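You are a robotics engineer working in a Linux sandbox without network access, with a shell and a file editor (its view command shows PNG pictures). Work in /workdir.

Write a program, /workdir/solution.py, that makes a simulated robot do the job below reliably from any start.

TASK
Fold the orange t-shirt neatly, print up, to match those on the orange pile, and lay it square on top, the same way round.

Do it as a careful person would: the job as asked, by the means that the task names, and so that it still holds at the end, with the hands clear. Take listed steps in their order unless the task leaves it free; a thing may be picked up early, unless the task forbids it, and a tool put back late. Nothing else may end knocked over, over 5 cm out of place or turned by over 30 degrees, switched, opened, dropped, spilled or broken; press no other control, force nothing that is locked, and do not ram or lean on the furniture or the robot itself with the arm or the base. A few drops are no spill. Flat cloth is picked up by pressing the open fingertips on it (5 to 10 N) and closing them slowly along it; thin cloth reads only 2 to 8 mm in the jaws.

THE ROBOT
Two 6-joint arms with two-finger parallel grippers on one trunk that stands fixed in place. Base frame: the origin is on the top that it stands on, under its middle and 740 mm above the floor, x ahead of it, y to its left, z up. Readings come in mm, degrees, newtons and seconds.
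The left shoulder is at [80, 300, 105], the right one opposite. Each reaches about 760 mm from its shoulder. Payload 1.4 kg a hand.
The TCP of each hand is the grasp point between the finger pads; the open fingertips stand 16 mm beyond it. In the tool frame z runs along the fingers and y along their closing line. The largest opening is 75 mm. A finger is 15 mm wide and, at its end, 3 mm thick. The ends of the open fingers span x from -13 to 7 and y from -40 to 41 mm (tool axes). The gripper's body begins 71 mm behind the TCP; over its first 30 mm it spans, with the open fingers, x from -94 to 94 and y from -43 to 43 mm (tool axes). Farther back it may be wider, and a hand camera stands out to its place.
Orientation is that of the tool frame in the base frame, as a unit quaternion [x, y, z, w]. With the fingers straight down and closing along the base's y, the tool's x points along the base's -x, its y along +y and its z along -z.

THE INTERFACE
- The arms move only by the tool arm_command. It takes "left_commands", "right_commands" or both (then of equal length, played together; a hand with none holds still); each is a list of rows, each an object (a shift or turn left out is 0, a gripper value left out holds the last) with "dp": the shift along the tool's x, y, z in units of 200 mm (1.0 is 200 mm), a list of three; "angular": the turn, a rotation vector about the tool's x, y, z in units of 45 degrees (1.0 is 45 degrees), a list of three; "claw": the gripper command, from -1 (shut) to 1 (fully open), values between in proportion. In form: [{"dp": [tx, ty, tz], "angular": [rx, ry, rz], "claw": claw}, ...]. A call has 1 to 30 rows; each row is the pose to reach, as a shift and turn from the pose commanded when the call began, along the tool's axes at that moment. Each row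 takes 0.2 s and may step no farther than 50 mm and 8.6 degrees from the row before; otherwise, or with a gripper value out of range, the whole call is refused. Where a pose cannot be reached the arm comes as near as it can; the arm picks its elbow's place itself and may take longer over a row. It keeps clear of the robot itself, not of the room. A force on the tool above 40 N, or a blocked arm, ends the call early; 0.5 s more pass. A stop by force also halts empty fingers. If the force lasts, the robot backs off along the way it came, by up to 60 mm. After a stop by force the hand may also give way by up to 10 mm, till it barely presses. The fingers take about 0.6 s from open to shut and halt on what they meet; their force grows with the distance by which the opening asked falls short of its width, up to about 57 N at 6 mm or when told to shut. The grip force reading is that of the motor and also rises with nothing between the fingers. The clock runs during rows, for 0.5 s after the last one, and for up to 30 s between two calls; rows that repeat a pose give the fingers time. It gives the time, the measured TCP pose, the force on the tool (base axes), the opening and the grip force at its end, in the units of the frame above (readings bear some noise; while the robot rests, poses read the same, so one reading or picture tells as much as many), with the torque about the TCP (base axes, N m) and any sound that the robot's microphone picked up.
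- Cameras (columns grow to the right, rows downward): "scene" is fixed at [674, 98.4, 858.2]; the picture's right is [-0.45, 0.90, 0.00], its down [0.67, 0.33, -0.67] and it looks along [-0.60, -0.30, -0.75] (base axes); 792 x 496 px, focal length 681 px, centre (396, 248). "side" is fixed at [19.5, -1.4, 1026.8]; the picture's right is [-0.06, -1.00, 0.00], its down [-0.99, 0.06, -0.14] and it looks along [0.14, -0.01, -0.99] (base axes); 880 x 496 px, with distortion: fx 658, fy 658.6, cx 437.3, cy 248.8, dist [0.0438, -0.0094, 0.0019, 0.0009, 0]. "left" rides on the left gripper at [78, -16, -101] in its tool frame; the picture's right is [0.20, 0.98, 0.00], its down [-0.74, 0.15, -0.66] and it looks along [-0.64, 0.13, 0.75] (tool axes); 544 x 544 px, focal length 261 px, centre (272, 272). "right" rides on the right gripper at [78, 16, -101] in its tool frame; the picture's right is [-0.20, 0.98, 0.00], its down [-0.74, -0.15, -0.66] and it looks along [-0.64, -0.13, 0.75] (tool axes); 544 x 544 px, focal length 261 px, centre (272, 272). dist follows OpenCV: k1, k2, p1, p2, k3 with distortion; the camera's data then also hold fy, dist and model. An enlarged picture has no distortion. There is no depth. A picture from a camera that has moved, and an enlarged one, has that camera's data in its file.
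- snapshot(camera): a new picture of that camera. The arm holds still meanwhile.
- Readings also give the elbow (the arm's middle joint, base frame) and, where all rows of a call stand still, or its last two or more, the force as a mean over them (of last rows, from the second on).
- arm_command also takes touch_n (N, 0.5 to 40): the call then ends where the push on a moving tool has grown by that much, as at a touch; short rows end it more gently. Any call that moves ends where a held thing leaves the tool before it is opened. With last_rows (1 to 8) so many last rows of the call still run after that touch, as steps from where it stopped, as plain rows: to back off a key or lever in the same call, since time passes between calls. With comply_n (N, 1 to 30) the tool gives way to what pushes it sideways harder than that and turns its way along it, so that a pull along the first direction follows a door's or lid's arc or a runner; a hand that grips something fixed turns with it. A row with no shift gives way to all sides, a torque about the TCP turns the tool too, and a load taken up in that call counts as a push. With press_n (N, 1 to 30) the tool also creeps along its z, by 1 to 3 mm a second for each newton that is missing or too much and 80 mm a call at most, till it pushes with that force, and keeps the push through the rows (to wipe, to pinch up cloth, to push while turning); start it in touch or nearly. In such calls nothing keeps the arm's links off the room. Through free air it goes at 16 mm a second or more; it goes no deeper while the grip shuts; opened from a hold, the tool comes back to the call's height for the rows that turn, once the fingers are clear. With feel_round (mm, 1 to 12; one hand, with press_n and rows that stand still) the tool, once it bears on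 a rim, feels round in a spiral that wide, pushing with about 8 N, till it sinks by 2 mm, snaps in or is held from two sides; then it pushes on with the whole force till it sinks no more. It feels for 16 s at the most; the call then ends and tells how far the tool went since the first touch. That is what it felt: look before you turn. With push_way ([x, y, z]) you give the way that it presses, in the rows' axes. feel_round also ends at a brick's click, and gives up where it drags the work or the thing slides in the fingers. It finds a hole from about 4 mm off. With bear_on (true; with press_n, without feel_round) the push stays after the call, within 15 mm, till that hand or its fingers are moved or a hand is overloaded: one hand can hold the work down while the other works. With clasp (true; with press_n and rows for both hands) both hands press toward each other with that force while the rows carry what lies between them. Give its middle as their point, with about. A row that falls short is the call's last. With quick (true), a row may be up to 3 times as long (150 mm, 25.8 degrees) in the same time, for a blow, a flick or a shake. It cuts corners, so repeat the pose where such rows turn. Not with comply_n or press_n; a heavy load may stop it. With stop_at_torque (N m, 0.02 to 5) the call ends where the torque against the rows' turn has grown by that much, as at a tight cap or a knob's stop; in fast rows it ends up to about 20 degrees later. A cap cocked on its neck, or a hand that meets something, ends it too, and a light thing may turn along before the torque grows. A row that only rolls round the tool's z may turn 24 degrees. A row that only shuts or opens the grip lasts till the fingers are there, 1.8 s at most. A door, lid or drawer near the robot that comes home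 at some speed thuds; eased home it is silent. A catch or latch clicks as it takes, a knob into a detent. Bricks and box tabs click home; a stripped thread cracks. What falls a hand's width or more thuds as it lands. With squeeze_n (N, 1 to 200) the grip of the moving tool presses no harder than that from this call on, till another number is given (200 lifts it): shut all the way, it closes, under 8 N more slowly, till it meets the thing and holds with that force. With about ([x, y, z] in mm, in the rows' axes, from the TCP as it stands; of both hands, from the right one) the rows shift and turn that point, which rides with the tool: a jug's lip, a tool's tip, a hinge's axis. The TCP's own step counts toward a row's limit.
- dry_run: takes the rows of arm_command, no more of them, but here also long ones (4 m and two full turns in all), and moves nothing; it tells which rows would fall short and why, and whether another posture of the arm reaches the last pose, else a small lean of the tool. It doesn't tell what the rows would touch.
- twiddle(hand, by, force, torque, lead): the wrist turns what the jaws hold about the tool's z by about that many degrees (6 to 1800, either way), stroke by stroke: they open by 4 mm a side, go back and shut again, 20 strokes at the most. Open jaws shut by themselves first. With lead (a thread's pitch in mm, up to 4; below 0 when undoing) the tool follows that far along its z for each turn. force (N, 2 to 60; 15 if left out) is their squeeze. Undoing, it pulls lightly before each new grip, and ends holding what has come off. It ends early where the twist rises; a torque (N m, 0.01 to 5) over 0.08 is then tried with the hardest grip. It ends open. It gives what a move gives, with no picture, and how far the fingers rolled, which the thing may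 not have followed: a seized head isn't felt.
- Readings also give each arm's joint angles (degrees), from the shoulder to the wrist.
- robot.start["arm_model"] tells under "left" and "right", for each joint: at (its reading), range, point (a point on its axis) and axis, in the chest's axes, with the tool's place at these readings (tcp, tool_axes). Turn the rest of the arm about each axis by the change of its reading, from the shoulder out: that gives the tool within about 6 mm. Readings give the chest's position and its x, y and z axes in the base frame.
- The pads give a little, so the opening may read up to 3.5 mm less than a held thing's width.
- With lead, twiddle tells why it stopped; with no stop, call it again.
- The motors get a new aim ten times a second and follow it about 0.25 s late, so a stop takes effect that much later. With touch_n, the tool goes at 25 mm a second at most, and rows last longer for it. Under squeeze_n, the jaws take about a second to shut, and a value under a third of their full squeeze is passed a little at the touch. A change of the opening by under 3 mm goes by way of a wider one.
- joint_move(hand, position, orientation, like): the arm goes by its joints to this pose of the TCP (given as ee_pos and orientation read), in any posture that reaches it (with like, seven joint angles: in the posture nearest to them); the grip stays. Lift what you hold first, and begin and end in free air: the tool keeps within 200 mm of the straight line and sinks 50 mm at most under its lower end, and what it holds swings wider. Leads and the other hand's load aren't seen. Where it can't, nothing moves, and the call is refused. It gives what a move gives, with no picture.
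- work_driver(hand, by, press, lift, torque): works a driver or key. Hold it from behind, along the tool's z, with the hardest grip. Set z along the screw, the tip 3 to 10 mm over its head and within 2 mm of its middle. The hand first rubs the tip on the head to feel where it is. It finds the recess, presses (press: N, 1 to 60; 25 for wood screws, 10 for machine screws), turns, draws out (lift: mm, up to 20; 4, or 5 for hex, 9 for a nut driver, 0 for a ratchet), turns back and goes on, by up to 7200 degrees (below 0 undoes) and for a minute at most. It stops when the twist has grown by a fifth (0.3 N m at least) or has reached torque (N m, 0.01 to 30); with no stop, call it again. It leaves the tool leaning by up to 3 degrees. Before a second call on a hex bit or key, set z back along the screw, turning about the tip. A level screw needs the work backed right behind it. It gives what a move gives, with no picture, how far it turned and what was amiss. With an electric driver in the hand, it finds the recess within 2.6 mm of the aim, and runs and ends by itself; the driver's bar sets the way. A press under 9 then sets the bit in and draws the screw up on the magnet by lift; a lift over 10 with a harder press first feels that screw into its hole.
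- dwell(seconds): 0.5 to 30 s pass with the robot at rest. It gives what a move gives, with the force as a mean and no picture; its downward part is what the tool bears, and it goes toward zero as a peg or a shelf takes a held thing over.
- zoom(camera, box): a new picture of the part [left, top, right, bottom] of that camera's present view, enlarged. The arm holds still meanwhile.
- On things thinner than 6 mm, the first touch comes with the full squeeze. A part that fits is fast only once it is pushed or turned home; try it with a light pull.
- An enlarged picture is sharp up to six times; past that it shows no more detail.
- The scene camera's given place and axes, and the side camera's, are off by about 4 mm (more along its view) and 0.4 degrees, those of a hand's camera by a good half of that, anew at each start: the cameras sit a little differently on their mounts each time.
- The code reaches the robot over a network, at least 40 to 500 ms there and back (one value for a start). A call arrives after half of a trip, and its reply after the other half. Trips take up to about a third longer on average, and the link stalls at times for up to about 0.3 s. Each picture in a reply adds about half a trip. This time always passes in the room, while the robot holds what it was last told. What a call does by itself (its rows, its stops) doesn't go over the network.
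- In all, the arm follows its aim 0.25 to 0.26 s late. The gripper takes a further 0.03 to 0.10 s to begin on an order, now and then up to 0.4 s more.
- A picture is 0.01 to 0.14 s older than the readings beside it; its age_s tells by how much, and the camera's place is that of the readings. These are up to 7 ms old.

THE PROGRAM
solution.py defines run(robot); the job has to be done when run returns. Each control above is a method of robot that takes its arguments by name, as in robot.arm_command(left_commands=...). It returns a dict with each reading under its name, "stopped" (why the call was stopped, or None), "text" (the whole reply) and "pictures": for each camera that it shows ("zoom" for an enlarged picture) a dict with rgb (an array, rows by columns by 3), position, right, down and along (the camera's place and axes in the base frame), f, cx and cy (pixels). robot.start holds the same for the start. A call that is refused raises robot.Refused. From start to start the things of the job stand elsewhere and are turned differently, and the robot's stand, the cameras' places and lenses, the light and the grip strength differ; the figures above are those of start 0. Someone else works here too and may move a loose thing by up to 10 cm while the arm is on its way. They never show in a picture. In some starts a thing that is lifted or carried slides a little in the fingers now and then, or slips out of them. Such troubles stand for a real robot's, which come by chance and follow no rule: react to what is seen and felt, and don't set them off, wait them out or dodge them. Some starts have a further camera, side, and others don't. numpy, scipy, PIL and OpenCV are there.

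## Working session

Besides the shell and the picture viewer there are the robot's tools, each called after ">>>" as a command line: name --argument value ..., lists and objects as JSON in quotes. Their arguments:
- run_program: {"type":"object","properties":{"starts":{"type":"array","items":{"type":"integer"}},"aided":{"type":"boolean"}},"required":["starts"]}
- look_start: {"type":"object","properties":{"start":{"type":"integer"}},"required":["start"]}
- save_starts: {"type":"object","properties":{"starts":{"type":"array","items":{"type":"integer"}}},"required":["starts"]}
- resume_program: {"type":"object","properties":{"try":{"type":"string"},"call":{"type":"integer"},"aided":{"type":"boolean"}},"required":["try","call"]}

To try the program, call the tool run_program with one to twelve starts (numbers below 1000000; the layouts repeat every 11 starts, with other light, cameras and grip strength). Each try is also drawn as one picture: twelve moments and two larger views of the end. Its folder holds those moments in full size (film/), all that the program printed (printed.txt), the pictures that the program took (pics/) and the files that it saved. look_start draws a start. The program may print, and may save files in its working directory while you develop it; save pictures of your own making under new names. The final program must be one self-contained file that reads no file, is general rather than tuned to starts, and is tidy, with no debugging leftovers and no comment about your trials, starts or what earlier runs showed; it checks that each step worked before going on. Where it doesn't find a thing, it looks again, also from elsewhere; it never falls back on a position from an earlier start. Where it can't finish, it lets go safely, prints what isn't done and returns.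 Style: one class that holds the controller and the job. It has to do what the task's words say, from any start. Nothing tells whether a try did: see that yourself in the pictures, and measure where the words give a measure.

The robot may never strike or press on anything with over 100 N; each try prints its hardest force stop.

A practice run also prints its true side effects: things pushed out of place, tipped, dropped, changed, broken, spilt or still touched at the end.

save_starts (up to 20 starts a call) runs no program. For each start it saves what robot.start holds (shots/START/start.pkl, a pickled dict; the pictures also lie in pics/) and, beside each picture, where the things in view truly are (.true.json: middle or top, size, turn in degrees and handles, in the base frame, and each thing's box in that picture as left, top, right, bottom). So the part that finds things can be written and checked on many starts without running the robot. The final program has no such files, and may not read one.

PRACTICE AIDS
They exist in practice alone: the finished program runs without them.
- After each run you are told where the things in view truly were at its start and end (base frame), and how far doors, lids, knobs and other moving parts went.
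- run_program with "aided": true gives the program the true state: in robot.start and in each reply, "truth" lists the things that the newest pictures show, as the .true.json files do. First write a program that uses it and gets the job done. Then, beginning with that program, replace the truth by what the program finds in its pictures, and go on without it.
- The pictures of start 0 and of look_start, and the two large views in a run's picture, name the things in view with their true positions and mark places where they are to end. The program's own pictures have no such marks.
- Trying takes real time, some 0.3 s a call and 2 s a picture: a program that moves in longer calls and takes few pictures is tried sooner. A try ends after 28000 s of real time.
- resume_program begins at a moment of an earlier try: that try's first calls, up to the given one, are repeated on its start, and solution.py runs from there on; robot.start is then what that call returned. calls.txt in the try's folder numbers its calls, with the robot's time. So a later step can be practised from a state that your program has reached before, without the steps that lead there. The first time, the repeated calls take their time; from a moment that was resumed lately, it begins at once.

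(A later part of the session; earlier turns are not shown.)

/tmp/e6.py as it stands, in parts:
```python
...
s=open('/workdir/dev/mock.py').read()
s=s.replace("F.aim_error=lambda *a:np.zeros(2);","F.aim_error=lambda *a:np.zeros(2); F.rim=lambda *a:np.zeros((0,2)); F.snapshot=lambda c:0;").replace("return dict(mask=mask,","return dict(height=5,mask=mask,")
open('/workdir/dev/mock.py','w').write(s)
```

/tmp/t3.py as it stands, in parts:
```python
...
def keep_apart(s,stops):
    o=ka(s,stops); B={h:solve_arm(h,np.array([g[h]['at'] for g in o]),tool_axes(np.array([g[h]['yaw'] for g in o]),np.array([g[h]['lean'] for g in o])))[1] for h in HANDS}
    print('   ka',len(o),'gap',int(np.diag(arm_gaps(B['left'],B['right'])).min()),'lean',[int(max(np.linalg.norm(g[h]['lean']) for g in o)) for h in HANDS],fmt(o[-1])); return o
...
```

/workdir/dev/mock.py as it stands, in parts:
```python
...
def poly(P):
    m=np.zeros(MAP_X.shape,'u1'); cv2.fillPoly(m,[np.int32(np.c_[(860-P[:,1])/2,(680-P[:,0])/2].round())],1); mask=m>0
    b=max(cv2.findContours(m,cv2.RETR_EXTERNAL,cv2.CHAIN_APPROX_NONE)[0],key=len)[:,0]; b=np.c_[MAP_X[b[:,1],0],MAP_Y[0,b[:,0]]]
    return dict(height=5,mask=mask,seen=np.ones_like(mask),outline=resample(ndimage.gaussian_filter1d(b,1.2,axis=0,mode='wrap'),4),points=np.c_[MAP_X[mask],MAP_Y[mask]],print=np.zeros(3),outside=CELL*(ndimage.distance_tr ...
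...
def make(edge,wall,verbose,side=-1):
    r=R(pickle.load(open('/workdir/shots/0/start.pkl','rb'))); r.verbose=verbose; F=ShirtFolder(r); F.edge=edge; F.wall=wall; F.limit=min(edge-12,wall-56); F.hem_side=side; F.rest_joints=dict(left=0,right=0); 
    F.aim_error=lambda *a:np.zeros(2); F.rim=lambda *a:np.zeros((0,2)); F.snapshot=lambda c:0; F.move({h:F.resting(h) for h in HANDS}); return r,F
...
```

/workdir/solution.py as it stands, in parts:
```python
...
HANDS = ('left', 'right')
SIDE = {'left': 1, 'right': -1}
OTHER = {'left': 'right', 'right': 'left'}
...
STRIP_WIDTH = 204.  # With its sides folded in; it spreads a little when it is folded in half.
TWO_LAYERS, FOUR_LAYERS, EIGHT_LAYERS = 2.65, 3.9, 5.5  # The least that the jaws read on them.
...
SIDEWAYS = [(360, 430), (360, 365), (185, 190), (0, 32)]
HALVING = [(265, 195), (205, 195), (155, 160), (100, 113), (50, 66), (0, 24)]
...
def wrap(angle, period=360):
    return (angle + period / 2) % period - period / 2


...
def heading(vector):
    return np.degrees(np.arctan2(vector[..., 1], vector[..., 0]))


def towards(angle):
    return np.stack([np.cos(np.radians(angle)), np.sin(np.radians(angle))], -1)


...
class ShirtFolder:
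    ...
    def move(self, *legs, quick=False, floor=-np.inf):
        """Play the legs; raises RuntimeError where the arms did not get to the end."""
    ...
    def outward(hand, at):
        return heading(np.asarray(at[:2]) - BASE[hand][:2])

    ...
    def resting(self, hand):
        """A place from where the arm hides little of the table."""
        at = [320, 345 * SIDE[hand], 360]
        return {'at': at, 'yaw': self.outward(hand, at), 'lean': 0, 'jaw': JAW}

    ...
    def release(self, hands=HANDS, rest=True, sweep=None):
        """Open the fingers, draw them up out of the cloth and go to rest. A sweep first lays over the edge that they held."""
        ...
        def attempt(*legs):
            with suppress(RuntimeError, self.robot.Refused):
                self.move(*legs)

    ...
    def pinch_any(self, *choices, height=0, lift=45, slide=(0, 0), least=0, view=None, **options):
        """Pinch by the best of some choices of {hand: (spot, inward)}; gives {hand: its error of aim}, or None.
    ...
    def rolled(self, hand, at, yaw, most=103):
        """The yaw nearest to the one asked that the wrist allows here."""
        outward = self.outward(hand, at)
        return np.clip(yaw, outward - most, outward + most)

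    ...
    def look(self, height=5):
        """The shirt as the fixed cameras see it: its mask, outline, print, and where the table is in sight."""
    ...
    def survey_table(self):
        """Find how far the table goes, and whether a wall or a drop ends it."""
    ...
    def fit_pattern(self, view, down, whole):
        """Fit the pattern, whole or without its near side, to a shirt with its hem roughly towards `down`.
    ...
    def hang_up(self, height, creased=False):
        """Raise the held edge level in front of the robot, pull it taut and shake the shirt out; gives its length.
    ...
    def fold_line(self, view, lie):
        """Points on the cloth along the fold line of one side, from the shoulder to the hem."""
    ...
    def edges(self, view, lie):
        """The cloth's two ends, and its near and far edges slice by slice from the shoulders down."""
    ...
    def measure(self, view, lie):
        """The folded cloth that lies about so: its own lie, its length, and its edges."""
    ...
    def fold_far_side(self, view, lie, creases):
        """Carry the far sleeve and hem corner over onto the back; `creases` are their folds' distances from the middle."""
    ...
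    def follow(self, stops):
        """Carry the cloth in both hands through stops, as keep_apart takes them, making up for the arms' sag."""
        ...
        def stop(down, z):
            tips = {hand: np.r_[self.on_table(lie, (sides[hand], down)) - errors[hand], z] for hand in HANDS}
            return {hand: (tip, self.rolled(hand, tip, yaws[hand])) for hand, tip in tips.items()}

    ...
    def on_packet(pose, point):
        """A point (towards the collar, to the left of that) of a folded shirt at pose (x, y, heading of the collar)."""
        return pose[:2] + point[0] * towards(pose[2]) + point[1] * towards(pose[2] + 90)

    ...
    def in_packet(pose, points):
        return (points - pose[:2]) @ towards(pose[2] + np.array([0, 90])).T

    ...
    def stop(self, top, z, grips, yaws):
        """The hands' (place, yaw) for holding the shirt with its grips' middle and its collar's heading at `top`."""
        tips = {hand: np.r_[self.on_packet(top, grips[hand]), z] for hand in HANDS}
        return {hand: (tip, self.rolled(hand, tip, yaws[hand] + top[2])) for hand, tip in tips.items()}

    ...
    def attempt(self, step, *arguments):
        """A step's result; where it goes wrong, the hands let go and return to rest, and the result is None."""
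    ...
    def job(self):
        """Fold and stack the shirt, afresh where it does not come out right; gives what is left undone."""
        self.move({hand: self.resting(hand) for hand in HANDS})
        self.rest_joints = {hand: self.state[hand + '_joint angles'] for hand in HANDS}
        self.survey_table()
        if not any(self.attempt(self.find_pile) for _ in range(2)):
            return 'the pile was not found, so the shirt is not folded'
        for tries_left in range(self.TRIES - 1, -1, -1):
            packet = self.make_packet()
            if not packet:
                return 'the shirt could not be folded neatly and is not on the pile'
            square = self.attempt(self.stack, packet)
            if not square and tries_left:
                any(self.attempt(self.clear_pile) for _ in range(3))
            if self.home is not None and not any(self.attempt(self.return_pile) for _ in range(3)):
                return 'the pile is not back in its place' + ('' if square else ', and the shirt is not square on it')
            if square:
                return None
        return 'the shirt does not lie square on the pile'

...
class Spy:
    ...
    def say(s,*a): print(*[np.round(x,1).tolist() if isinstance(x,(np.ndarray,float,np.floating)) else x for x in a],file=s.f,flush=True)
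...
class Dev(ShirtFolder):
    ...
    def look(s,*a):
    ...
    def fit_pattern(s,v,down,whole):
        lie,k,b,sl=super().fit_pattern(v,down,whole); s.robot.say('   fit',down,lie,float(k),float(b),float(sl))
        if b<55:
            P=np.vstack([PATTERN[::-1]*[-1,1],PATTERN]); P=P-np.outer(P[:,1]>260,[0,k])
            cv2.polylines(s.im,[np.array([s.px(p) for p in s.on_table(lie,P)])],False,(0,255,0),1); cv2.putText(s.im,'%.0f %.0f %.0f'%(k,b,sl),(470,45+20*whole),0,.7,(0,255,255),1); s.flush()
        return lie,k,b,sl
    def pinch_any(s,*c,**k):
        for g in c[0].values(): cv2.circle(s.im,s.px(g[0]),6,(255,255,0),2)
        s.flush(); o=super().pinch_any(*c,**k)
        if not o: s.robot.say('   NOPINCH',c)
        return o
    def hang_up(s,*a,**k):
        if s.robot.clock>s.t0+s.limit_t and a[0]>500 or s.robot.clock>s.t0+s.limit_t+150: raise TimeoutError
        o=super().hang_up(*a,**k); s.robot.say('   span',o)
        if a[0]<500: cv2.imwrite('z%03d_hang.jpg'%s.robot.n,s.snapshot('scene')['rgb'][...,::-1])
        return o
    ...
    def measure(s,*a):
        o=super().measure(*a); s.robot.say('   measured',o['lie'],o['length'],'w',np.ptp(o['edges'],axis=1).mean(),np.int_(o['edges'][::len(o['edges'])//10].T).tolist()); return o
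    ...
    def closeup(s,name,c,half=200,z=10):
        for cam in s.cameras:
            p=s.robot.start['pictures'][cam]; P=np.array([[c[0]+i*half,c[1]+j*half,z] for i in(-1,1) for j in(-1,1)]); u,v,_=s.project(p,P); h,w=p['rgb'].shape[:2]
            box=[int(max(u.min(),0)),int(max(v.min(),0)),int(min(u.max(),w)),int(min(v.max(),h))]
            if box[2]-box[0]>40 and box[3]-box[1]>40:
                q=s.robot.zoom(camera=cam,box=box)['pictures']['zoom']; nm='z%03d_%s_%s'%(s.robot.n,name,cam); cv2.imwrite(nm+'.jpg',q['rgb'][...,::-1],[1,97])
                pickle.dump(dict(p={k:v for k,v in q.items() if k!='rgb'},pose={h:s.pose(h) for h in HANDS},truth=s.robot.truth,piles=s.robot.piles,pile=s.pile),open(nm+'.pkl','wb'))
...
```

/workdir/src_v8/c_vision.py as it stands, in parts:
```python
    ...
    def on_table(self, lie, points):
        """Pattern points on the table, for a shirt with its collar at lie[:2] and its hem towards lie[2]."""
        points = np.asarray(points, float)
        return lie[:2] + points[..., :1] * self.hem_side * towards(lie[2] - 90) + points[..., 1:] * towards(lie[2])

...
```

View /workdir/v/m.jpg

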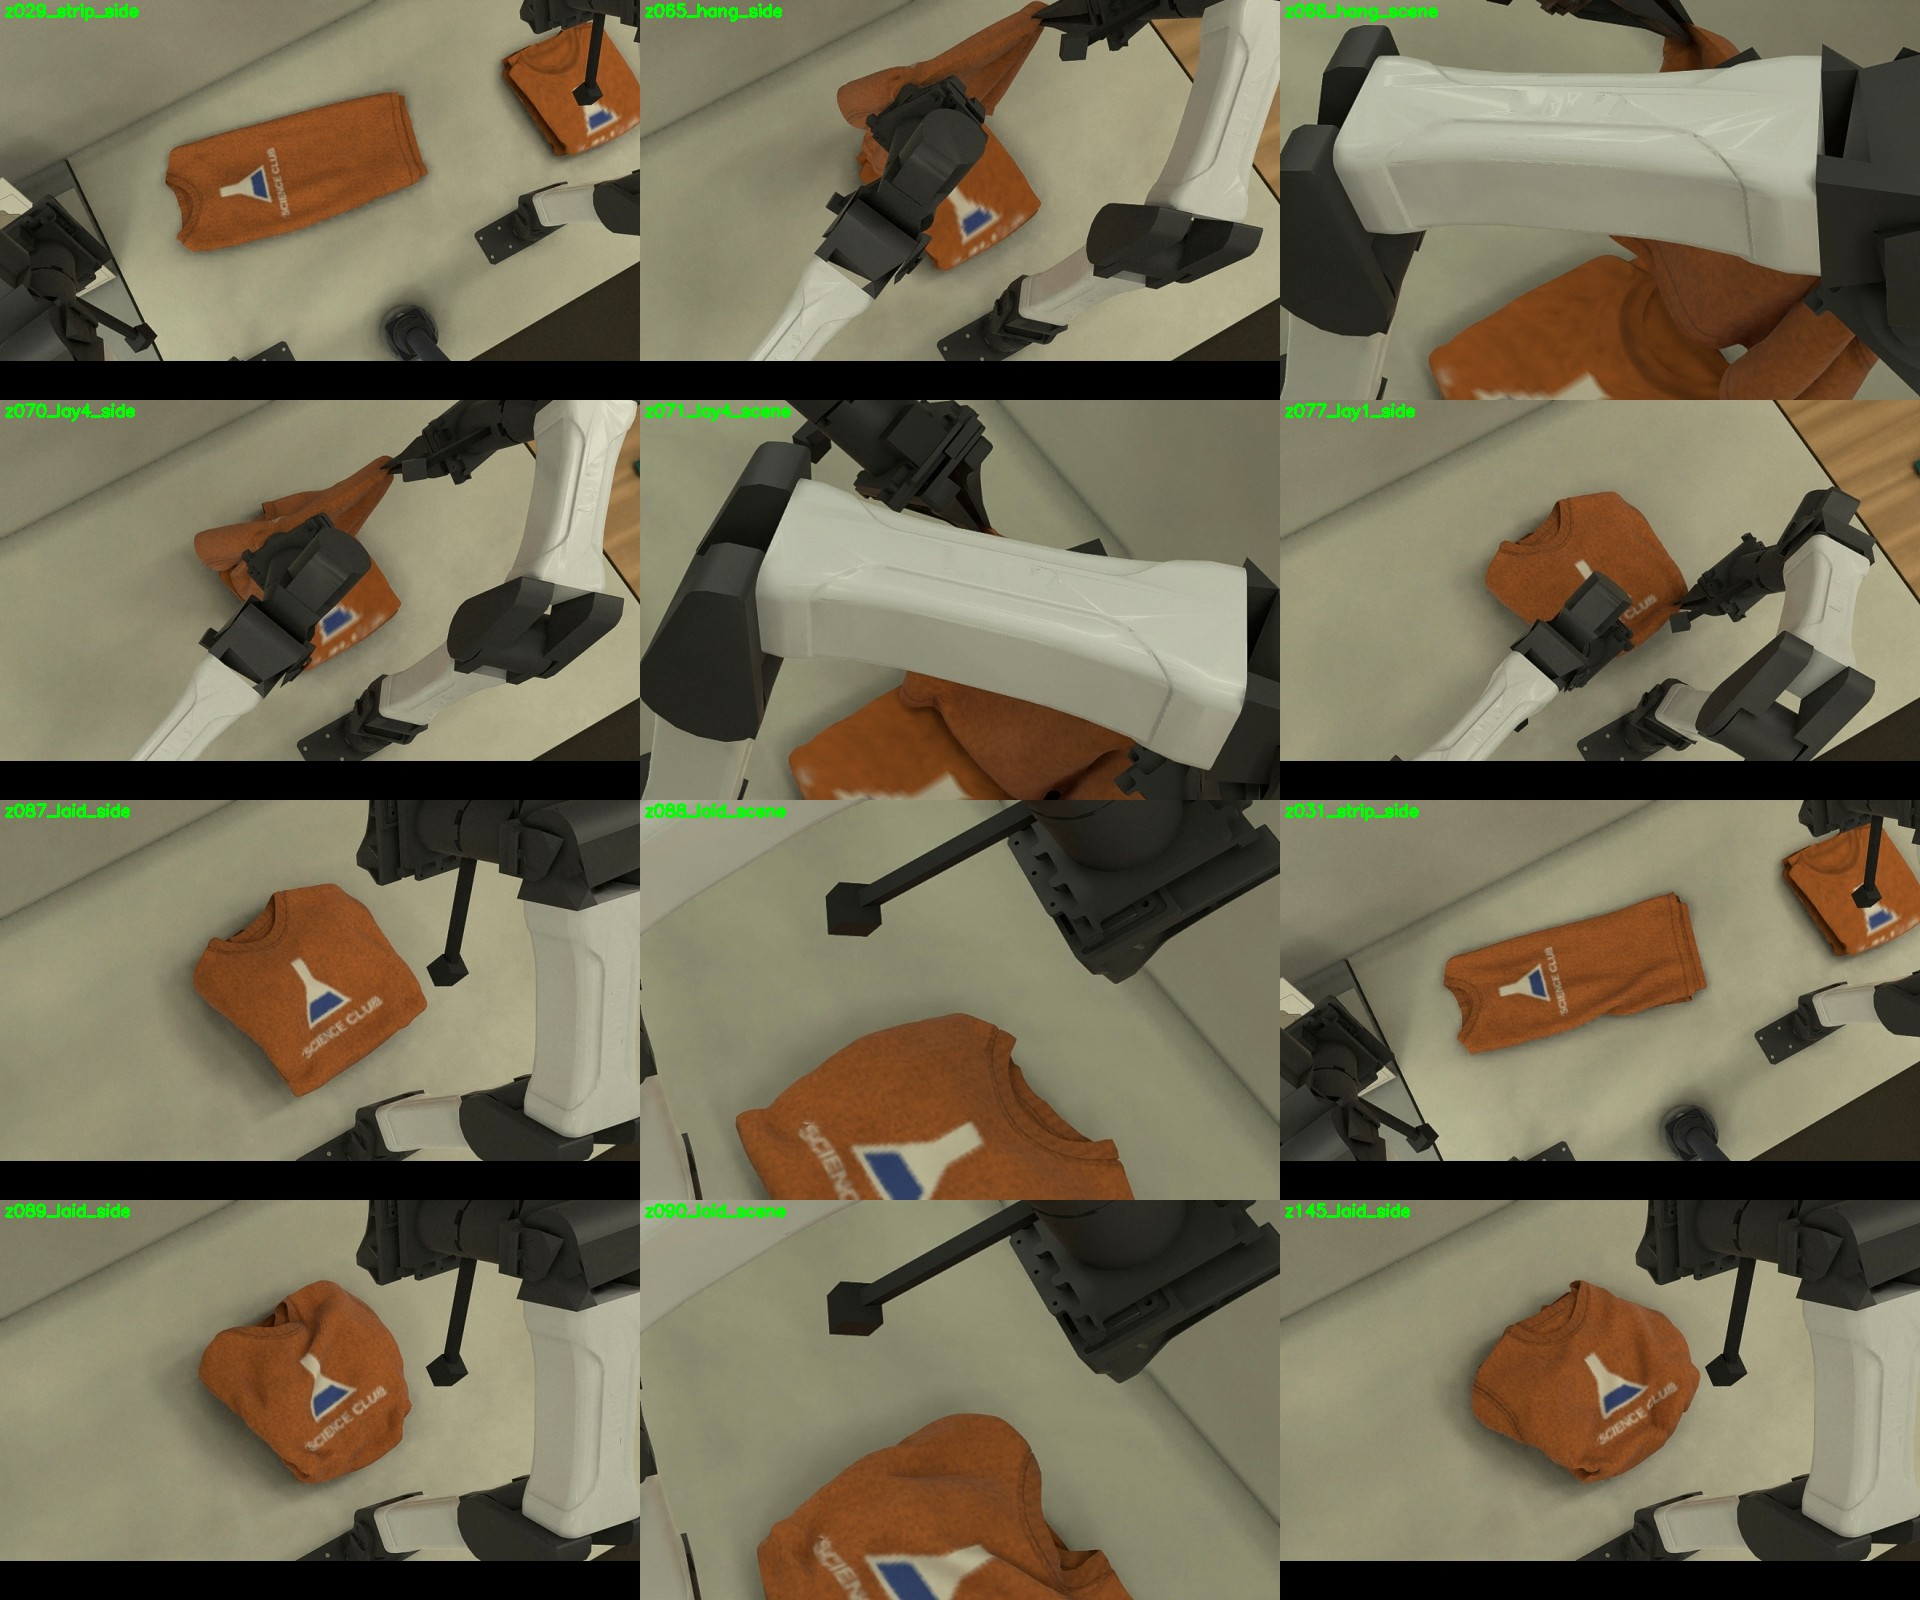

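```bash
cd /workdir; cat > src/z_exp.py <<'EOF'


Z_FOLD = [(-75, 422, 0), (-75, 365, 0), (-224, 182, 32), (-135, 138, 34), (-58, 98, 36), (-10, 50, 16), (3, 26, 0)]
class Exp(Dev):
    def lay_path(s, span, path, slant=0, shift=0):
        legs=[]
        for x,z,extra in path:
            legs.append({'step':30})
            for hand in HANDS:
                at=np.r_[[280,shift]+(x-280)*towards(slant)+SIDE[hand]*span/2*towards(90+slant), z+extra*(SIDE[hand]!=s.hem_side)]
                at[0]=min(at[0],s.wall-48)
                legs[-1][hand]={'at':at,'yaw':s.rolled(hand,at,s.aim[hand][3]+slant)}
        s.move(*legs); s.release()
    def side_hang(s,view,lie):
        hem_hand=HANDS[s.hem_side<0]; line=s.fold_line(view,lie)
        if not s.pinch_any({OTHER[hem_hand]:(line[8],lie[2]),hem_hand:(line[-12],lie[2]+180)},play=10,least=TWO_LAYERS,view=view): raise RuntimeError('side')
        return s.hang_up(450,creased=True)
    def corners(s,view,top,half,turn,least,near,down=44,inset=14,jaw=50):
        """top: collar top's middle and the collar's heading. near: the hand that takes the near corner."""
        sgn=np.sign(towards(top[2]+90)[0])
        grips={near:np.array([0,-sgn*(half-inset)]),OTHER[near]:np.array([0,sgn*(half-inset)])}
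        begin=np.r_[s.on_packet(top,(-down,0)),top[2]]
        ways={}
        for hand,g in grips.items():
            spot=s.on_packet(begin,g); ridge=top[2]-np.sign(g[1])*40
            ridge=min((ridge,ridge+180),key=lambda a:abs(wrap(a+turn/2-s.outward(hand,spot))))
            ways[hand]=(spot,ridge)
        errors=s.pinch_any(ways,lift=15,play=16,jaw=jaw,backs=[0],least=least,view=view)
        if not errors: raise RuntimeError('corners')
        yaws={h:s.outward(h,s.aim[h])+wrap(s.aim[h][3]-s.outward(h,s.aim[h]))-begin[2] for h in HANDS}
        held={h:g-s.in_packet(begin,begin[:2]+errors[h]) for h,g in grips.items()}
        return begin,grips,held,yaws
    def carry(s,stops):
        s.move(*({**leg,'step':25} for leg in s.keep_apart(stops)))
    def shot(s,name,c=(330,0),half=260):
        s.closeup(name,c,half,10); s.robot.say('   STAGE',name,s.robot.truth)
    def p2(s):
        view=s.look(); lie=s.fit_pattern(view,-90,False)[0]
        s.lay_path(s.side_hang(view,lie),np.array(Z_FOLD)+[385,0,0],-10,-62)
        view=s.look(10); strip=s.measure(view,np.r_[280,190,-100]); s.shot('strip')
        lie=strip['lie']; half=np.ptp(strip['edges'][:3].mean(0))/2
        begin,grips,held,yaws=s.corners(view,np.r_[lie[:2],lie[2]+180],half,-80,FOUR_LAYERS,'left')
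        s.shot('pinched',begin,170)
        peeled=np.r_[s.on_packet(begin,(-150,0)),begin[2]]
        high=np.array([420,0,0.])
        wide={h:g*1.0 for h,g in grips.items()}
        s.carry([s.stop(begin+k*(peeled-begin),z,held,yaws) for k,z in((.1,70),(.3,140),(.5,210),(.7,280),(.85,350),(1,420),(1,460))]
                +[s.stop(peeled+k*(high-peeled),465,{h:held[h]+k*(wide[h]-held[h]) for h in HANDS},yaws) for k in np.arange(.1,1.01,.1)])
        s.shot('hang',(400,0),330)
        s.follow([s.stop(np.r_[x,0,0],z,wide,yaws) for x,z in((420,425),(350,375),(280,305),(220,240),(188,205))])
        s.shot('low',(310,0),220)
        s.follow([s.stop(np.r_[x,0,0],z,wide,yaws) for x,z in((235,180),(280,145),(320,105),(360,62),(392,24),(392,24))])
        s.shot('lay1',(310,0),200)
        s.release()
        s.shot('laid',(310,0),180); view=s.look(18)
        s.transfer(view,np.r_[430,0,180])
    def transfer(s,view,lie):
        packet=s.measure(view,lie); lie=packet['lie']; half=np.ptp(packet['edges'][:3].mean(0))/2
        top=np.r_[lie[:2],wrap(lie[2]+180)]
        near='right' if top[2]<0 else 'left'
        begin,grips,held,yaws=s.corners(view,top,half,-top[2],EIGHT_LAYERS,near,down=48,inset=16,jaw=58)
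        s.shot('pinched',begin,170)
        peeled=np.r_[s.on_packet(begin,(-100,0)),begin[2]]; high=np.array([205,0,0.])
        s.carry([s.stop(begin+k*(peeled-begin),z,held,yaws) for k,z in((.1,60),(.35,115),(.7,170),(1,220),(1,250))]
                +[s.stop(peeled+k*(high-peeled),250,{h:held[h]+k*(grips[h]-held[h]) for h in HANDS},yaws) for k in np.arange(.1,1.01,.1)])
        s.shot('uhang',(250,0),240)
        s.follow([s.stop(np.r_[x,0,0],z,grips,yaws) for x,z in((205,205),(245,175),(285,140),(325,100),(362,60),(395,24),(395,24))])
        s.shot('lay2',(320,0),200)
        s.release()
        s.shot('laid2',(320,0),180); s.measure(s.look(18),np.r_[440,0,180])
    def p1(s):
        view=s.look(); lie=s.fit_pattern(view,-90,False)[0]
        span=s.side_hang(view,lie)
        s.lay_path(span,[(185+x,z,0) for x,z in SIDEWAYS],0,-50)
        view=s.look(); lie=s.fit_pattern(view,-90,False)[0]
        near=np.array([np.median(half) for half in np.array_split(s.edges(view,lie)[2][:,0],2)])
        s.fold_far_side(view,lie,near+STRIP_WIDTH-np.array([0,2]))
        view=s.look(10); strip=s.measure(view,lie); s.shot('strip')
        lie=strip['lie']; half=np.ptp(strip['edges'][:3].mean(0))/2
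        begin,grips,held,yaws=s.corners(view,np.r_[lie[:2],lie[2]+180],half,0,FOUR_LAYERS,'left')
        s.shot('pinched',begin,170)
        at=lambda u,z: s.stop(np.r_[s.on_packet(begin,(u,0)),begin[2]],z,held,yaws)
        far=235-begin[1]
        s.follow([at(u,z) for u,z in np.linspace((0,20),(far,200),5)[1:]])
        hem=far-(strip['length']-44-91)
        s.shot('drawn')
        s.follow([at(hem+25+back,z) for back,z in HALVING+HALVING[-1:]])
        s.shot('half',(290,0),200)
        s.release()
        s.shot('packet',(290,0),180)
        s.transfer(s.look(18),np.r_[s.on_packet(begin,(hem-20,0)),lie[2]+180])
    def job(s):
        s.t0=s.robot.start['clock']; s.move({h:s.resting(h) for h in HANDS}); s.rest_joints={h:s.state[h+'_joint angles'] for h in HANDS}
        s.survey_table(); s.hem_side=-1
        n=int(os.environ.get('EXP') or os.path.basename(os.getcwd())[:3])
        s.attempt([s.p1,s.p2][n%2])
Dev=Exp
EOF
cat src/{a_head,b_motion,c_vision,d_job,z_dev,z_exp}.py > solution.py; python3 -c "import solution"; cat dev/mock.py | head -80; cat /tmp/t3.py
```

```text
"""kinematic stand-in: checks reach and arm-to-arm gaps of every planned move"""
import os,sys,pickle,numpy as np
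exec(''.join(open('/workdir/src/'+f).read() for f in ('a_head.py','b_motion.py','c_vision.py','d_job.py')))
class R:
    Refused=KeyError
    def __init__(s,st): s.start=st; s.p={h:(np.array(st[h+'_ee_pos']),Rotation.from_quat(st[h+'_orientation']).as_matrix()) for h in HANDS}; s.t=0; s.span=500; s.verbose=True
    def dry_run(s,**k):
        n=len(next(iter(k.values()))); B={}
        for h in HANDS:
            p,A=s.p[h]; rows=k.get(h+'_commands',[dict(dp=[0,0,0],angular=[0,0,0])]*n)
            B[h]=solve_arm(h,np.array([p+A@np.array(r['dp'])*200 for r in rows]),np.array([A@Rotation.from_rotvec(np.radians(np.array(r['angular'])*45)).as_matrix() for r in rows]))[1]
        gap=min((cdist(l[:,:3],r[:,:3])-l[:,3:]-r[:,3]).min() for l,r in zip(B['left'],B['right']))
        if gap<15: print('   dry short',int(gap))
        return dict(text='ok' if gap>=15 else 'short')
    def joint_move(s,hand,position,orientation,like):
        print('   JOINT MOVE'); s.p[hand]=(np.array(position,float),Rotation.from_quat(orientation).as_matrix()); return s.out
    def arm_command(s,quick=False,**k):
        P={h:[s.p[h]] for h in HANDS}; n=len(next(iter(k.values())))
        for h in HANDS:
            p,A=s.p[h]
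            for i in range(n):
                r=k[h+'_commands'][i] if h+'_commands' in k else dict(dp=[0,0,0],angular=[0,0,0])
                q=(p+A@np.array(r['dp'])*200,A@Rotation.from_rotvec(np.radians(np.array(r['angular'])*45)).as_matrix())
                d=np.linalg.norm(q[0]-P[h][-1][0]); a=np.degrees(Rotation.from_matrix(q[1]@P[h][-1][1].T).magnitude())
                assert d<=50*(3 if quick else 1) and a<=8.6*(3 if quick else 1),(d,a)
                P[h].append(q)
            s.p[h]=P[h][-1]
        B={h:solve_arm(h,np.array([a for a,b in P[h]]),np.array([b for a,b in P[h]])) for h in HANDS}
        gap=[(cdist(l[:,:3],r[:,:3])-l[:,3:]-r[:,3]).min() for l,r in zip(B['left'][1],B['right'][1])]
        kk=np.argmin(gap); l,r=B['left'][1][kk],B['right'][1][kk]; D=cdist(l[:,:3],r[:,:3])-l[:,3:]-r[:,3]; ij=np.unravel_index(D.argmin(),D.shape); NM=['up']*5+['fore']*6+['wr0','motor','wr','wr2']+['rail']*2+['body']*2+['cam0','cam']+['fin']*2
        pair=(NM[ij[0]],np.int_(l[ij[0],:3]).tolist(),NM[ij[1]],np.int_(r[ij[1],:3]).tolist()) if min(gap)<25 else ''
        low=min((B[h][1][:,:-2,2]-B[h][1][:,:-2,3]).min() for h in HANDS)
        s.t+=n*.2+.8; fr=sys._getframe(2).f_code.co_name
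        tilt={h:int(np.degrees(np.arccos(np.clip(-s.p[h][1][2,2],-1,1)))) for h in HANDS}
        if s.verbose or min(gap)<25 or low<-15 or not all(B[h][0].all() for h in HANDS): print(' ',fr,n,'gap %.0f@%d low %.0f'%(min(gap),np.argmin(gap),low),'bad',[int((~B[h][0]).sum()) for h in HANDS],*[(np.int_(s.p[h][0]).tolist(),tilt[h]) for h in HANDS],pair)
        out=dict(stopped=None,text='')
        for h in HANDS: out.update({h+'_ee_pos':s.p[h][0],h+'_orientation':Rotation.from_matrix(s.p[h][1]).as_quat(),h+'_grip_width':6.6})
        d=out['left_ee_pos'][1]-out['right_ee_pos'][1]
        if fr=='hang_up' and d>s.span: out['left_ee_pos']=out['left_ee_pos']-[0,(d-s.span)/2,0]; out['right_ee_pos']=out['right_ee_pos']+[0,(d-s.span)/2,0]
        s.out=out; return out
def poly(P):
    m=np.zeros(MAP_X.shape,'u1'); cv2.fillPoly(m,[np.int32(np.c_[(860-P[:,1])/2,(680-P[:,0])/2].round())],1); mask=m>0
    b=max(cv2.findContours(m,cv2.RETR_EXTERNAL,cv2.CHAIN_APPROX_NONE)[0],key=len)[:,0]; b=np.c_[MAP_X[b[:,1],0],MAP_Y[0,b[:,0]]]
    return dict(height=5,mask=mask,seen=np.ones_like(mask),outline=resample(ndimage.gaussian_filter1d(b,1.2,axis=0,mode='wrap'),4),points=np.c_[MAP_X[mask],MAP_Y[mask]],print=np.zeros(3),outside=CELL*(ndimage.distance_transform_edt(~mask)-ndimage.distance_transform_edt(mask)))
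full=np.vstack([PATTERN[::-1]*[-1,1],PATTERN]); clip=lambda lo,hi,b=999:np.c_[np.clip(full[:,0],lo,hi),np.minimum(full[:,1],b)]
PILES=[(450,np.inf,(205,520,180)),(550,550,(106,-549,30)),(600,600,(123,-561,3)),(600,600,(192,-582,-13)),(497,np.inf,(271,509,182)),(600,600,(187,-554,31)),(600,600,(207,-536,16)),(600,600,(240,-520,-1)),(600,600,(176,-505,17)),(600,600,(111,-567,-20)),(600,600,(180,-536,30))]
def make(edge,wall,verbose,side=-1):
    r=R(pickle.load(open('/workdir/shots/0/start.pkl','rb'))); r.verbose=verbose; F=ShirtFolder(r); F.edge=edge; F.wall=wall; F.limit=min(edge-12,wall-56); F.hem_side=side; F.rest_joints=dict(left=0,right=0); 
    F.aim_error=lambda *a:np.zeros(2); F.rim=lambda *a:np.zeros((0,2)); F.snapshot=lambda c:0; F.move({h:F.resting(h) for h in HANDS}); return r,F
def front(edge,wall,verbose,along):
    r,F=make(edge,wall,verbose,int(os.environ.get('SIDE',1))); F.pile_side=1 if wall>1e4 else -1; F.look=lambda *a:poly(F.on_table(np.array([340,250,-90.]),clip(-105,105))); side=F.hem_side
    def hold(a,b,span):
        r.span=span; assert F.pinch_any({'left':a,'right':b}); print('lay',F.lay_across())
    hold(([310,290],-90),([300,-150],90),520); F.release(rest=False); hold(([F.limit-10,150],-135),([F.limit-10,-150],135),340)
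    lie=np.array([545,0,180.-9*side]); lie[:2]=np.array([115,0])-HEM[1]*towards(lie[2])*.97
    v=poly(F.on_table(lie,full)); lie=F.fit_pattern(v,180-9*side,True); print(lie); r.span=414
    assert F.turn_sideways(v,lie[0])
    near=np.clip(F.limit-330,155,185)
    lie=np.array([near+100,-(240+near/2-42)*side,side*93.]); v=poly(F.on_table(lie,clip(-107,999))); print(lie,F.fit_pattern(v,90*side,False))
    F.turn_over(v,lie); lie[2]=side*90; v=poly(F.on_table(lie,clip(-102,999))); F.fold_far_side(v,lie,np.array([102,94]))
    v=poly(F.on_table(lie,clip(-102,102))); strip=F.measure(v,lie); l2=lie.copy(); l2[1]=np.sign(l2[1])*135; F.look=lambda *a:poly(F.on_table(l2,clip(-102,102)))
    print('half',F.fold_in_half(v,strip))
def back(edge,wall,pile,verbose):
    side=int(os.environ.get('SIDE',1))
    r,F=make(edge,wall,verbose,side); T=dict(pile=np.array(pile,float),err=np.array([4,-8,2.]),top=None)
    F.pile_side=int(np.sign(pile[1])); near=np.clip(F.limit-330,155,185); lie=np.array([near+100,-side*float(os.environ.get('Y',130)),side*90.]); v=poly(F.on_table(lie,clip(-105,105,244)))
    F.neat=lambda *s:True; F.look=lambda *a:v; strip=F.measure(v,lie)
    F.snapshot=lambda c:dict(position=np.array([0,0,1e5])); F.top_view=lambda p,h:(MAP_Y*pile[1]>0,);  F.feel_table=lambda h,g:(ft(h,g),5)[1]
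    def rp(p,near,top):
        P=T['pile'] if T['top'] is None else np.r_[F.on_packet(T['pile'],T['top']),T['pile'][2]+T['top'][2]]
        return F.on_packet(P,FLASK),P[2],F.on_packet(P,np.array(list(product((-122,0,122),(-107,107)))).T[...,None])
    F.read_print=rp
    pu=F.push; ft=ShirtFolder.feel_table.__get__(F); lp=F.lay_on_pile
    def push(b,e):
        w=unit((e-b['at'])[:2]); d=np.linalg.norm(e-b['at'])-35; print('  push',int(heading(w)),int(d),'skew',int(wrap(heading(w)-F.pile[2],90)),'lean',int(round(np.linalg.norm(b['lean'])*np.sign(b['lean']@w))),'yaw',int(b['yaw']),'from',F.pile); pu(b,e); T['pile'][:2]+=d*w
    def lay(begin,held,target,grips,again):
        o=lp(begin,held,target,grips,again); P=np.r_[F.on_packet(target,(-84,0)),target[2]]+T['err']; T['top']=np.r_[F.in_packet(T['pile'],P[:2]),P[2]-T['pile'][2]]; return o
    F.push=push; F.lay_on_pile=lay; F.note=print
    F.pile=np.array(pile,float); hand=F.near_hand
    print(F.find_pile(),F.hem_side); F.hem_side=side; print('stack',F.stack(strip)); print('back',F.return_pile(),T['pile'],r.t)
exec(open('/tmp/t2.py').read().split("if __name__")[0])
ka=C.keep_apart
def keep_apart(s,stops):
    o=ka(s,stops); B={h:solve_arm(h,np.array([g[h]['at'] for g in o]),tool_axes(np.array([g[h]['yaw'] for g in o]),np.array([g[h]['lean'] for g in o])))[1] for h in HANDS}
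    print('   ka',len(o),'gap',int(np.diag(arm_gaps(B['left'],B['right'])).min()),'lean',[int(max(np.linalg.norm(g[h]['lean']) for g in o)) for h in HANDS],fmt(o[-1])); return o
C.keep_apart=keep_apart
import os
if 'F' in os.environ:
  for a in [(600,600),(550,550),(450,np.inf),(497,np.inf)]:
    print('==',a)
    try: front(*a,False,0)
    except Exception as e: print('ERR',e)
else:
  for i in map(int,os.environ.get('ONLY','0 1 2 3 4 5 6 7 8 9 10').split()):
    print('==',i)
    try: back(*PILES[i],False)
    except Exception as e: print('ERR',e)
```

```bash
cd /workdir; cat /tmp/t2.py | head -30; cat > /tmp/t4.py <<'EOF'
exec(open('/tmp/t3.py').read().split("import os\n")[0])
Dev=ShirtFolder
exec(open('/workdir/src/z_exp.py').read())
for name in ('p1','p2'):
    print('==',name)
    r,F=make(600,600,False,-1); F.__class__=Exp; F.shot=lambda *a:print('shot',a[0]); r.span=420
    flat=poly(F.on_table(np.array([304,249,-95.]),clip(-110,999)))
    if name=='p1':
        l=np.array([280,200,-90.]); views=[flat,poly(F.on_table(l,clip(-104,999))),poly(F.on_table(l,clip(-102,102))),poly(F.on_table(np.array([280,-125,90.]),clip(-104,104,244)))]
    else:
        l=np.array([322,190,-100.]); views=[flat,poly(F.on_table(l,clip(-100,100))),poly(F.on_table(np.array([435,0,180.]),clip(-104,104,244)))]
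    it=iter(views+views[-1:]); F.look=lambda *a:next(it)
    try: getattr(F,name)()
    except RuntimeError as e: print('ERR',e)
EOF
python3 /tmp/t4.py
```

```text
import sys; sys.argv=['x','z']; sys.path.insert(0,'/workdir/dev')
import mock
from mock import *
np.set_printoptions(precision=1,suppress=True,legacy='1.25')
C=ShirtFolder
def fmt(g): return {h:(np.int_(v['at']).tolist(),int(v.get('yaw',0)),np.int_(v.get('lean',0)).tolist()) for h,v in g.items() if h in HANDS} if g else None
bp=C.best_pair
def best_pair(s,w,d=(0,)):
    o=bp(s,w,d)
    if len(d)>1 or not o[1]: print('   bp',round(float(o[0]),1),fmt(o[1]),[len(x) for x in w.values()])
    return o
C.best_pair=best_pair
def passable(s,*legs):
    try: path,_=s.plan(legs)
    except RuntimeError as e: print('   plan',e); return False
    rows=len(next(iter(path.values())))
    poses=([s.sent[h]]+path.get(h,[s.sent[h]]*rows) for h in HANDS)
    gaps=np.diag(arm_gaps(*(solve_arm(h,*(np.array([p[k] for p in r]) for k in (0,1)))[1] for h,r in zip(HANDS,poses))))
    ok=gaps.min()>min(gaps[0],gaps[-1],45)-12
    if not ok: print('   gaps',np.int_(gaps).tolist())
    return ok
C.passable=passable
if __name__=='__main__':
  try: front(600,600,False,0)
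  except Exception as e: print(e)
  for i in (0,1,3):
    print('==',i)
    try: back(*PILES[i],False)
    except Exception as e: print(e)
== p1
   bp 0.9 {'left': ([396, 199, 70], -95, [0, 0]), 'right': ([359, -211, 70], 84, [0, 0])} [289, 250]
   bp 7.5 {'left': ([510, 48, 70], 34, [33, 22]), 'right': ([433, -251, 70], 90, [0, 0])} [4, 218]
shot strip
   bp 6.2 {'left': ([191, 148, 70], -130, [3, 3]), 'right': ([370, 139, 70], 104, [-9, 38])} [144, 5]
   gaps [507, 510, 502, 459, 416, 373, 331, 291, 252, 215, 172, 130, 92, 58, 33, 27, 40, 35, 23, 44, 68]
shot pinched
   ka 4 gap 75 lean [28, 55] {'left': ([188, 239, 210], -129, [18, -22]), 'right': ([365, 225, 206], 104, [12, 53])}
shot drawn
   ka 7 gap 72 lean [25, 49] {'left': ([189, -68, 35], -130, [13, -17]), 'right': ([367, -77, 34], 104, [2, 23])}
shot half
   gaps [53, 30, 12, 17, 26, 40, 68, 98, 132, 145, 160, 179, 202, 226, 251, 271, 293, 319, 346, 376, 408, 441, 477, 513, 509, 507]
   gaps [53, 25, 0, 9, 27, 46, 90, 124, 161, 169, 175, 184, 196, 209, 221, 228, 236, 247, 260, 275, 289, 304, 321, 338, 349, 360, 353, 347, 335, 334, 337, 342, 358, 370, 381, 394, 408, 424, 441, 459, 479, 499, 513, 511, 509, 507]
shot packet
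   bp 4.4 {'left': ([373, -64, 70], -123, [-19, -29]), 'right': ([191, -70, 70], -49, [3, -3])} [88, 33]
   gaps [507, 508, 511, 478, 442, 406, 369, 331, 292, 254, 216, 178, 133, 86, 48, 21, 7, 13, 29, 52]
   gaps [507, 509, 511, 512, 489, 466, 443, 419, 397, 376, 355, 337, 320, 306, 294, 286, 270, 257, 275, 239, 205, 172, 142, 118, 88, 52, 20, 8, 30, 52]
   gaps [507, 508, 502, 473, 441, 410, 373, 337, 297, 260, 249, 242, 241, 241, 240, 238, 221, 200, 177, 156, 134, 110, 88, 68, 52, 39, 31, 30, 34, 52]
   gaps [507, 509, 511, 512, 489, 466, 443, 419, 397, 376, 355, 337, 320, 306, 294, 286, 270, 257, 220, 188, 158, 131, 112, 75, 42, 26, 13, 8, 30, 52]
   gaps [507, 508, 502, 473, 441, 410, 373, 337, 297, 260, 259, 259, 252, 231, 208, 180, 152, 124, 97, 70, 45, 21, 1, -11, -13, -3, 13, 16, 34, 52]
shot pinched
   ka 15 gap 63 lean [47, 28] {'left': ([203, 93, 260], -33, [5, -26]), 'right': ([201, -91, 260], 39, [18, 16])}
shot uhang
   ka 7 gap 76 lean [26, 20] {'left': ([393, 93, 34], -33, [5, -26]), 'right': ([392, -91, 35], 39, [13, 16])}
shot lay2
shot laid2
== p2
   bp 0.9 {'left': ([396, 199, 70], -95, [0, 0]), 'right': ([359, -211, 70], 84, [0, 0])} [289, 250]
ERR the right hand cannot reach [ 199. -265.  274.   80.    0.    0.    0.]
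```

```bash
cd /workdir; sed -i 's/np.array(Z_FOLD)+\[385,0,0\],-10,-62)/np.array(Z_FOLD)+[412,0,0],0,-62)/; s/np.r_\[280,190,-100\]/np.r_[310,190,-90]/; s/for x,z in SIDEWAYS\],0,-50)/for x,z in SIDEWAYS],0,-40)/' src/z_exp.py; sed -i 's/l=np.array(\[322,190,-100.\])/l=np.array([312,188,-90.])/; s/l=np.array(\[280,200,-90.\])/l=np.array([280,210,-90.])/' /tmp/t4.py; python3 /tmp/t4.py | grep -v gaps
```

```text
== p1
   bp 0.9 {'left': ([396, 199, 70], -95, [0, 0]), 'right': ([359, -211, 70], 84, [0, 0])} [289, 250]
   bp 6.8 {'left': ([508, 60, 70], 34, [29, 19]), 'right': ([434, -240, 70], 90, [0, 0])} [6, 225]
shot strip
   bp 6.2 {'left': ([191, 158, 70], -130, [3, 3]), 'right': ([370, 149, 70], 104, [-9, 38])} [143, 5]
shot pinched
   ka 4 gap 72 lean [28, 56] {'left': ([188, 239, 210], -129, [18, -22]), 'right': ([364, 225, 206], 104, [17, 53])}
shot drawn
   ka 7 gap 72 lean [25, 50] {'left': ([189, -68, 35], -130, [13, -17]), 'right': ([367, -77, 34], 104, [2, 23])}
shot half
shot packet
   bp 4.4 {'left': ([373, -64, 70], -123, [-19, -29]), 'right': ([191, -70, 70], -49, [3, -3])} [88, 33]
shot pinched
   ka 15 gap 63 lean [47, 28] {'left': ([203, 93, 260], -33, [5, -26]), 'right': ([201, -91, 260], 39, [18, 16])}
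shot uhang
   ka 7 gap 76 lean [26, 20] {'left': ([393, 93, 34], -33, [5, -26]), 'right': ([392, -91, 35], 39, [13, 16])}
shot lay2
shot laid2
== p2
   bp 0.9 {'left': ([396, 199, 70], -95, [0, 0]), 'right': ([359, -211, 70], 84, [0, 0])} [289, 250]
shot strip
   bp 8.5 {'left': ([224, 135, 70], 49, [6, 7]), 'right': ([399, 127, 70], 98, [-5, 39])} [118, 3]
shot pinched
   ka 17 gap 66 lean [79, 81] {'left': ([412, 94, 467], -40, [51, -60]), 'right': ([412, -94, 467], 8, [48, 58])}
shot hang
   ka 5 gap 112 lean [72, 68] {'left': ([184, 90, 215], -40, [19, -21]), 'right': ([184, -91, 215], 8, [16, 26])}
shot low
   ka 6 gap 87 lean [21, 24] {'left': ([389, 89, 35], -40, [14, -16]), 'right': ([390, -89, 35], 8, [6, 16])}
shot lay1
  travel 13 gap 87@0 low 63 bad [0, 1] ([319, 345, 360], 43) ([320, -345, 360], 43) 
shot laid
   bp 2861.7 {'left': ([387, -79, 70], -120, [-20, -34]), 'right': ([384, 77, 70], 101, [-8, 39])} [12, 12]
ERR corners
```

```bash
cd /workdir; python3 - <<'EOF'
s=open('src/z_exp.py').read()
s=s.replace("grips={near:np.array([0,-sgn*(half-inset)]),OTHER[near]:np.array([0,sgn*(half-inset)])}","grips={h:np.array([0,SIDE[h]*(half-inset)]) for h in HANDS}")
open('src/z_exp.py','w').write(s)
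EOF
python3 /tmp/t4.py | grep -v gaps | tail -9; cat src/{a_head,b_motion,c_vision,d_job,z_dev,z_exp}.py > solution.py
```

```text
  travel 13 gap 87@0 low 63 bad [0, 1] ([319, 345, 360], 43) ([320, -345, 360], 43) 
shot laid
   bp 2.2 {'left': ([375, 93, 70], -40, [22, -19]), 'right': ([382, -88, 70], 33, [0, 0])} [123, 123]
shot pinched
   ka 15 gap 71 lean [33, 26] {'left': ([202, 92, 260], -40, [12, -24]), 'right': ([202, -93, 260], 33, [10, 25])}
shot uhang
   ka 7 gap 90 lean [27, 26] {'left': ([392, 92, 34], -40, [12, -24]), 'right': ([392, -93, 34], 33, [10, 25])}
shot lay2
shot laid2
```

>>> resume_program --try "013_start18" --call 85 --aided true

```text
start 18: the program ran to its end; ended at 369 s after 94 calls; force stops 0; side effects: none; picture: runs/025_start18/film.png
truly, at the start (base frame, mm): orange t-shirt middle [207.0, -116.0, 30.0], its own corners (two of the hem, then the upper outer ends) [[134.0, -82.0, 2.0], [191.0, -142.0, 4.0], [180.0, -198.0, 1.0], [169.0, -19.0, 1.0]], the middle of its top edge [301.0, -158.0, 9.0], 18% lying open; folded orange t-shirt middle [248.0, -518.0, 10.0], turned -93.0 degrees; folded orange t-shirt middle [240.0, -520.0, 31.0], turned -91.0 degrees
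truly, at the end (base frame, mm): orange t-shirt middle [350.0, 9.0, 11.0], its own corners (two of the hem, then the upper outer ends) [[423.0, 121.0, 5.0], [411.0, -131.0, 9.0], [314.0, -42.0, 5.0], [319.0, 133.0, 5.0]], the middle of its top edge [483.0, 17.0, 2.0], 40% lying open; folded orange t-shirt middle [240.0, -520.0, 31.0], turned -91.0 degrees; folded orange t-shirt middle [248.0, -518.0, 10.0], turned -93.0 degrees
The shirt lies folded on its pile.
```

>>> resume_program --try "013_start18" --call 85 --aided true

```text
start 18: the program ran to its end; ended at 401 s after 109 calls; force stops 0; side effects: none; picture: runs/026_start18/film.png
truly, at the start (base frame, mm): orange t-shirt middle [207.0, -116.0, 30.0], its own corners (two of the hem, then the upper outer ends) [[134.0, -82.0, 2.0], [191.0, -142.0, 4.0], [180.0, -198.0, 1.0], [169.0, -19.0, 1.0]], the middle of its top edge [301.0, -158.0, 9.0], 18% lying open; folded orange t-shirt middle [248.0, -518.0, 10.0], turned -93.0 degrees; folded orange t-shirt middle [240.0, -520.0, 31.0], turned -91.0 degrees
truly, at the end (base frame, mm): orange t-shirt middle [356.0, 1.0, 17.0], its own corners (two of the hem, then the upper outer ends) [[255.0, -60.0, 11.0], [441.0, -97.0, 22.0], [325.0, -38.0, 2.0], [349.0, 66.0, 1.0]], the middle of its top edge [405.0, 78.0, 37.0], 27% lying open; folded orange t-shirt middle [240.0, -520.0, 31.0], turned -91.0 degrees; folded orange t-shirt middle [248.0, -518.0, 10.0], turned -93.0 degrees
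The shirt lies folded on its pile.
```

```bash
cd /workdir; ls -d runs/02[5-9]*; ls -l --time-style=full-iso runs/02[56]*/log.txt runs/02[56]*/solution.py
```

```text
runs/025_start18
runs/026_start18
-rw-r--r-- 1 agent agent  9724 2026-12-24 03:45:00.025793907 +0000 runs/025_start18/log.txt
-rw-r--r-- 1 agent agent 91358 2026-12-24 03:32:19.256584618 +0000 runs/025_start18/solution.py
-rw-r--r-- 1 agent agent 10728 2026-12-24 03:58:40.777833144 +0000 runs/026_start18/log.txt
-rw-r--r-- 1 agent agent 91358 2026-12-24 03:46:07.939001809 +0000 runs/026_start18/solution.py
```

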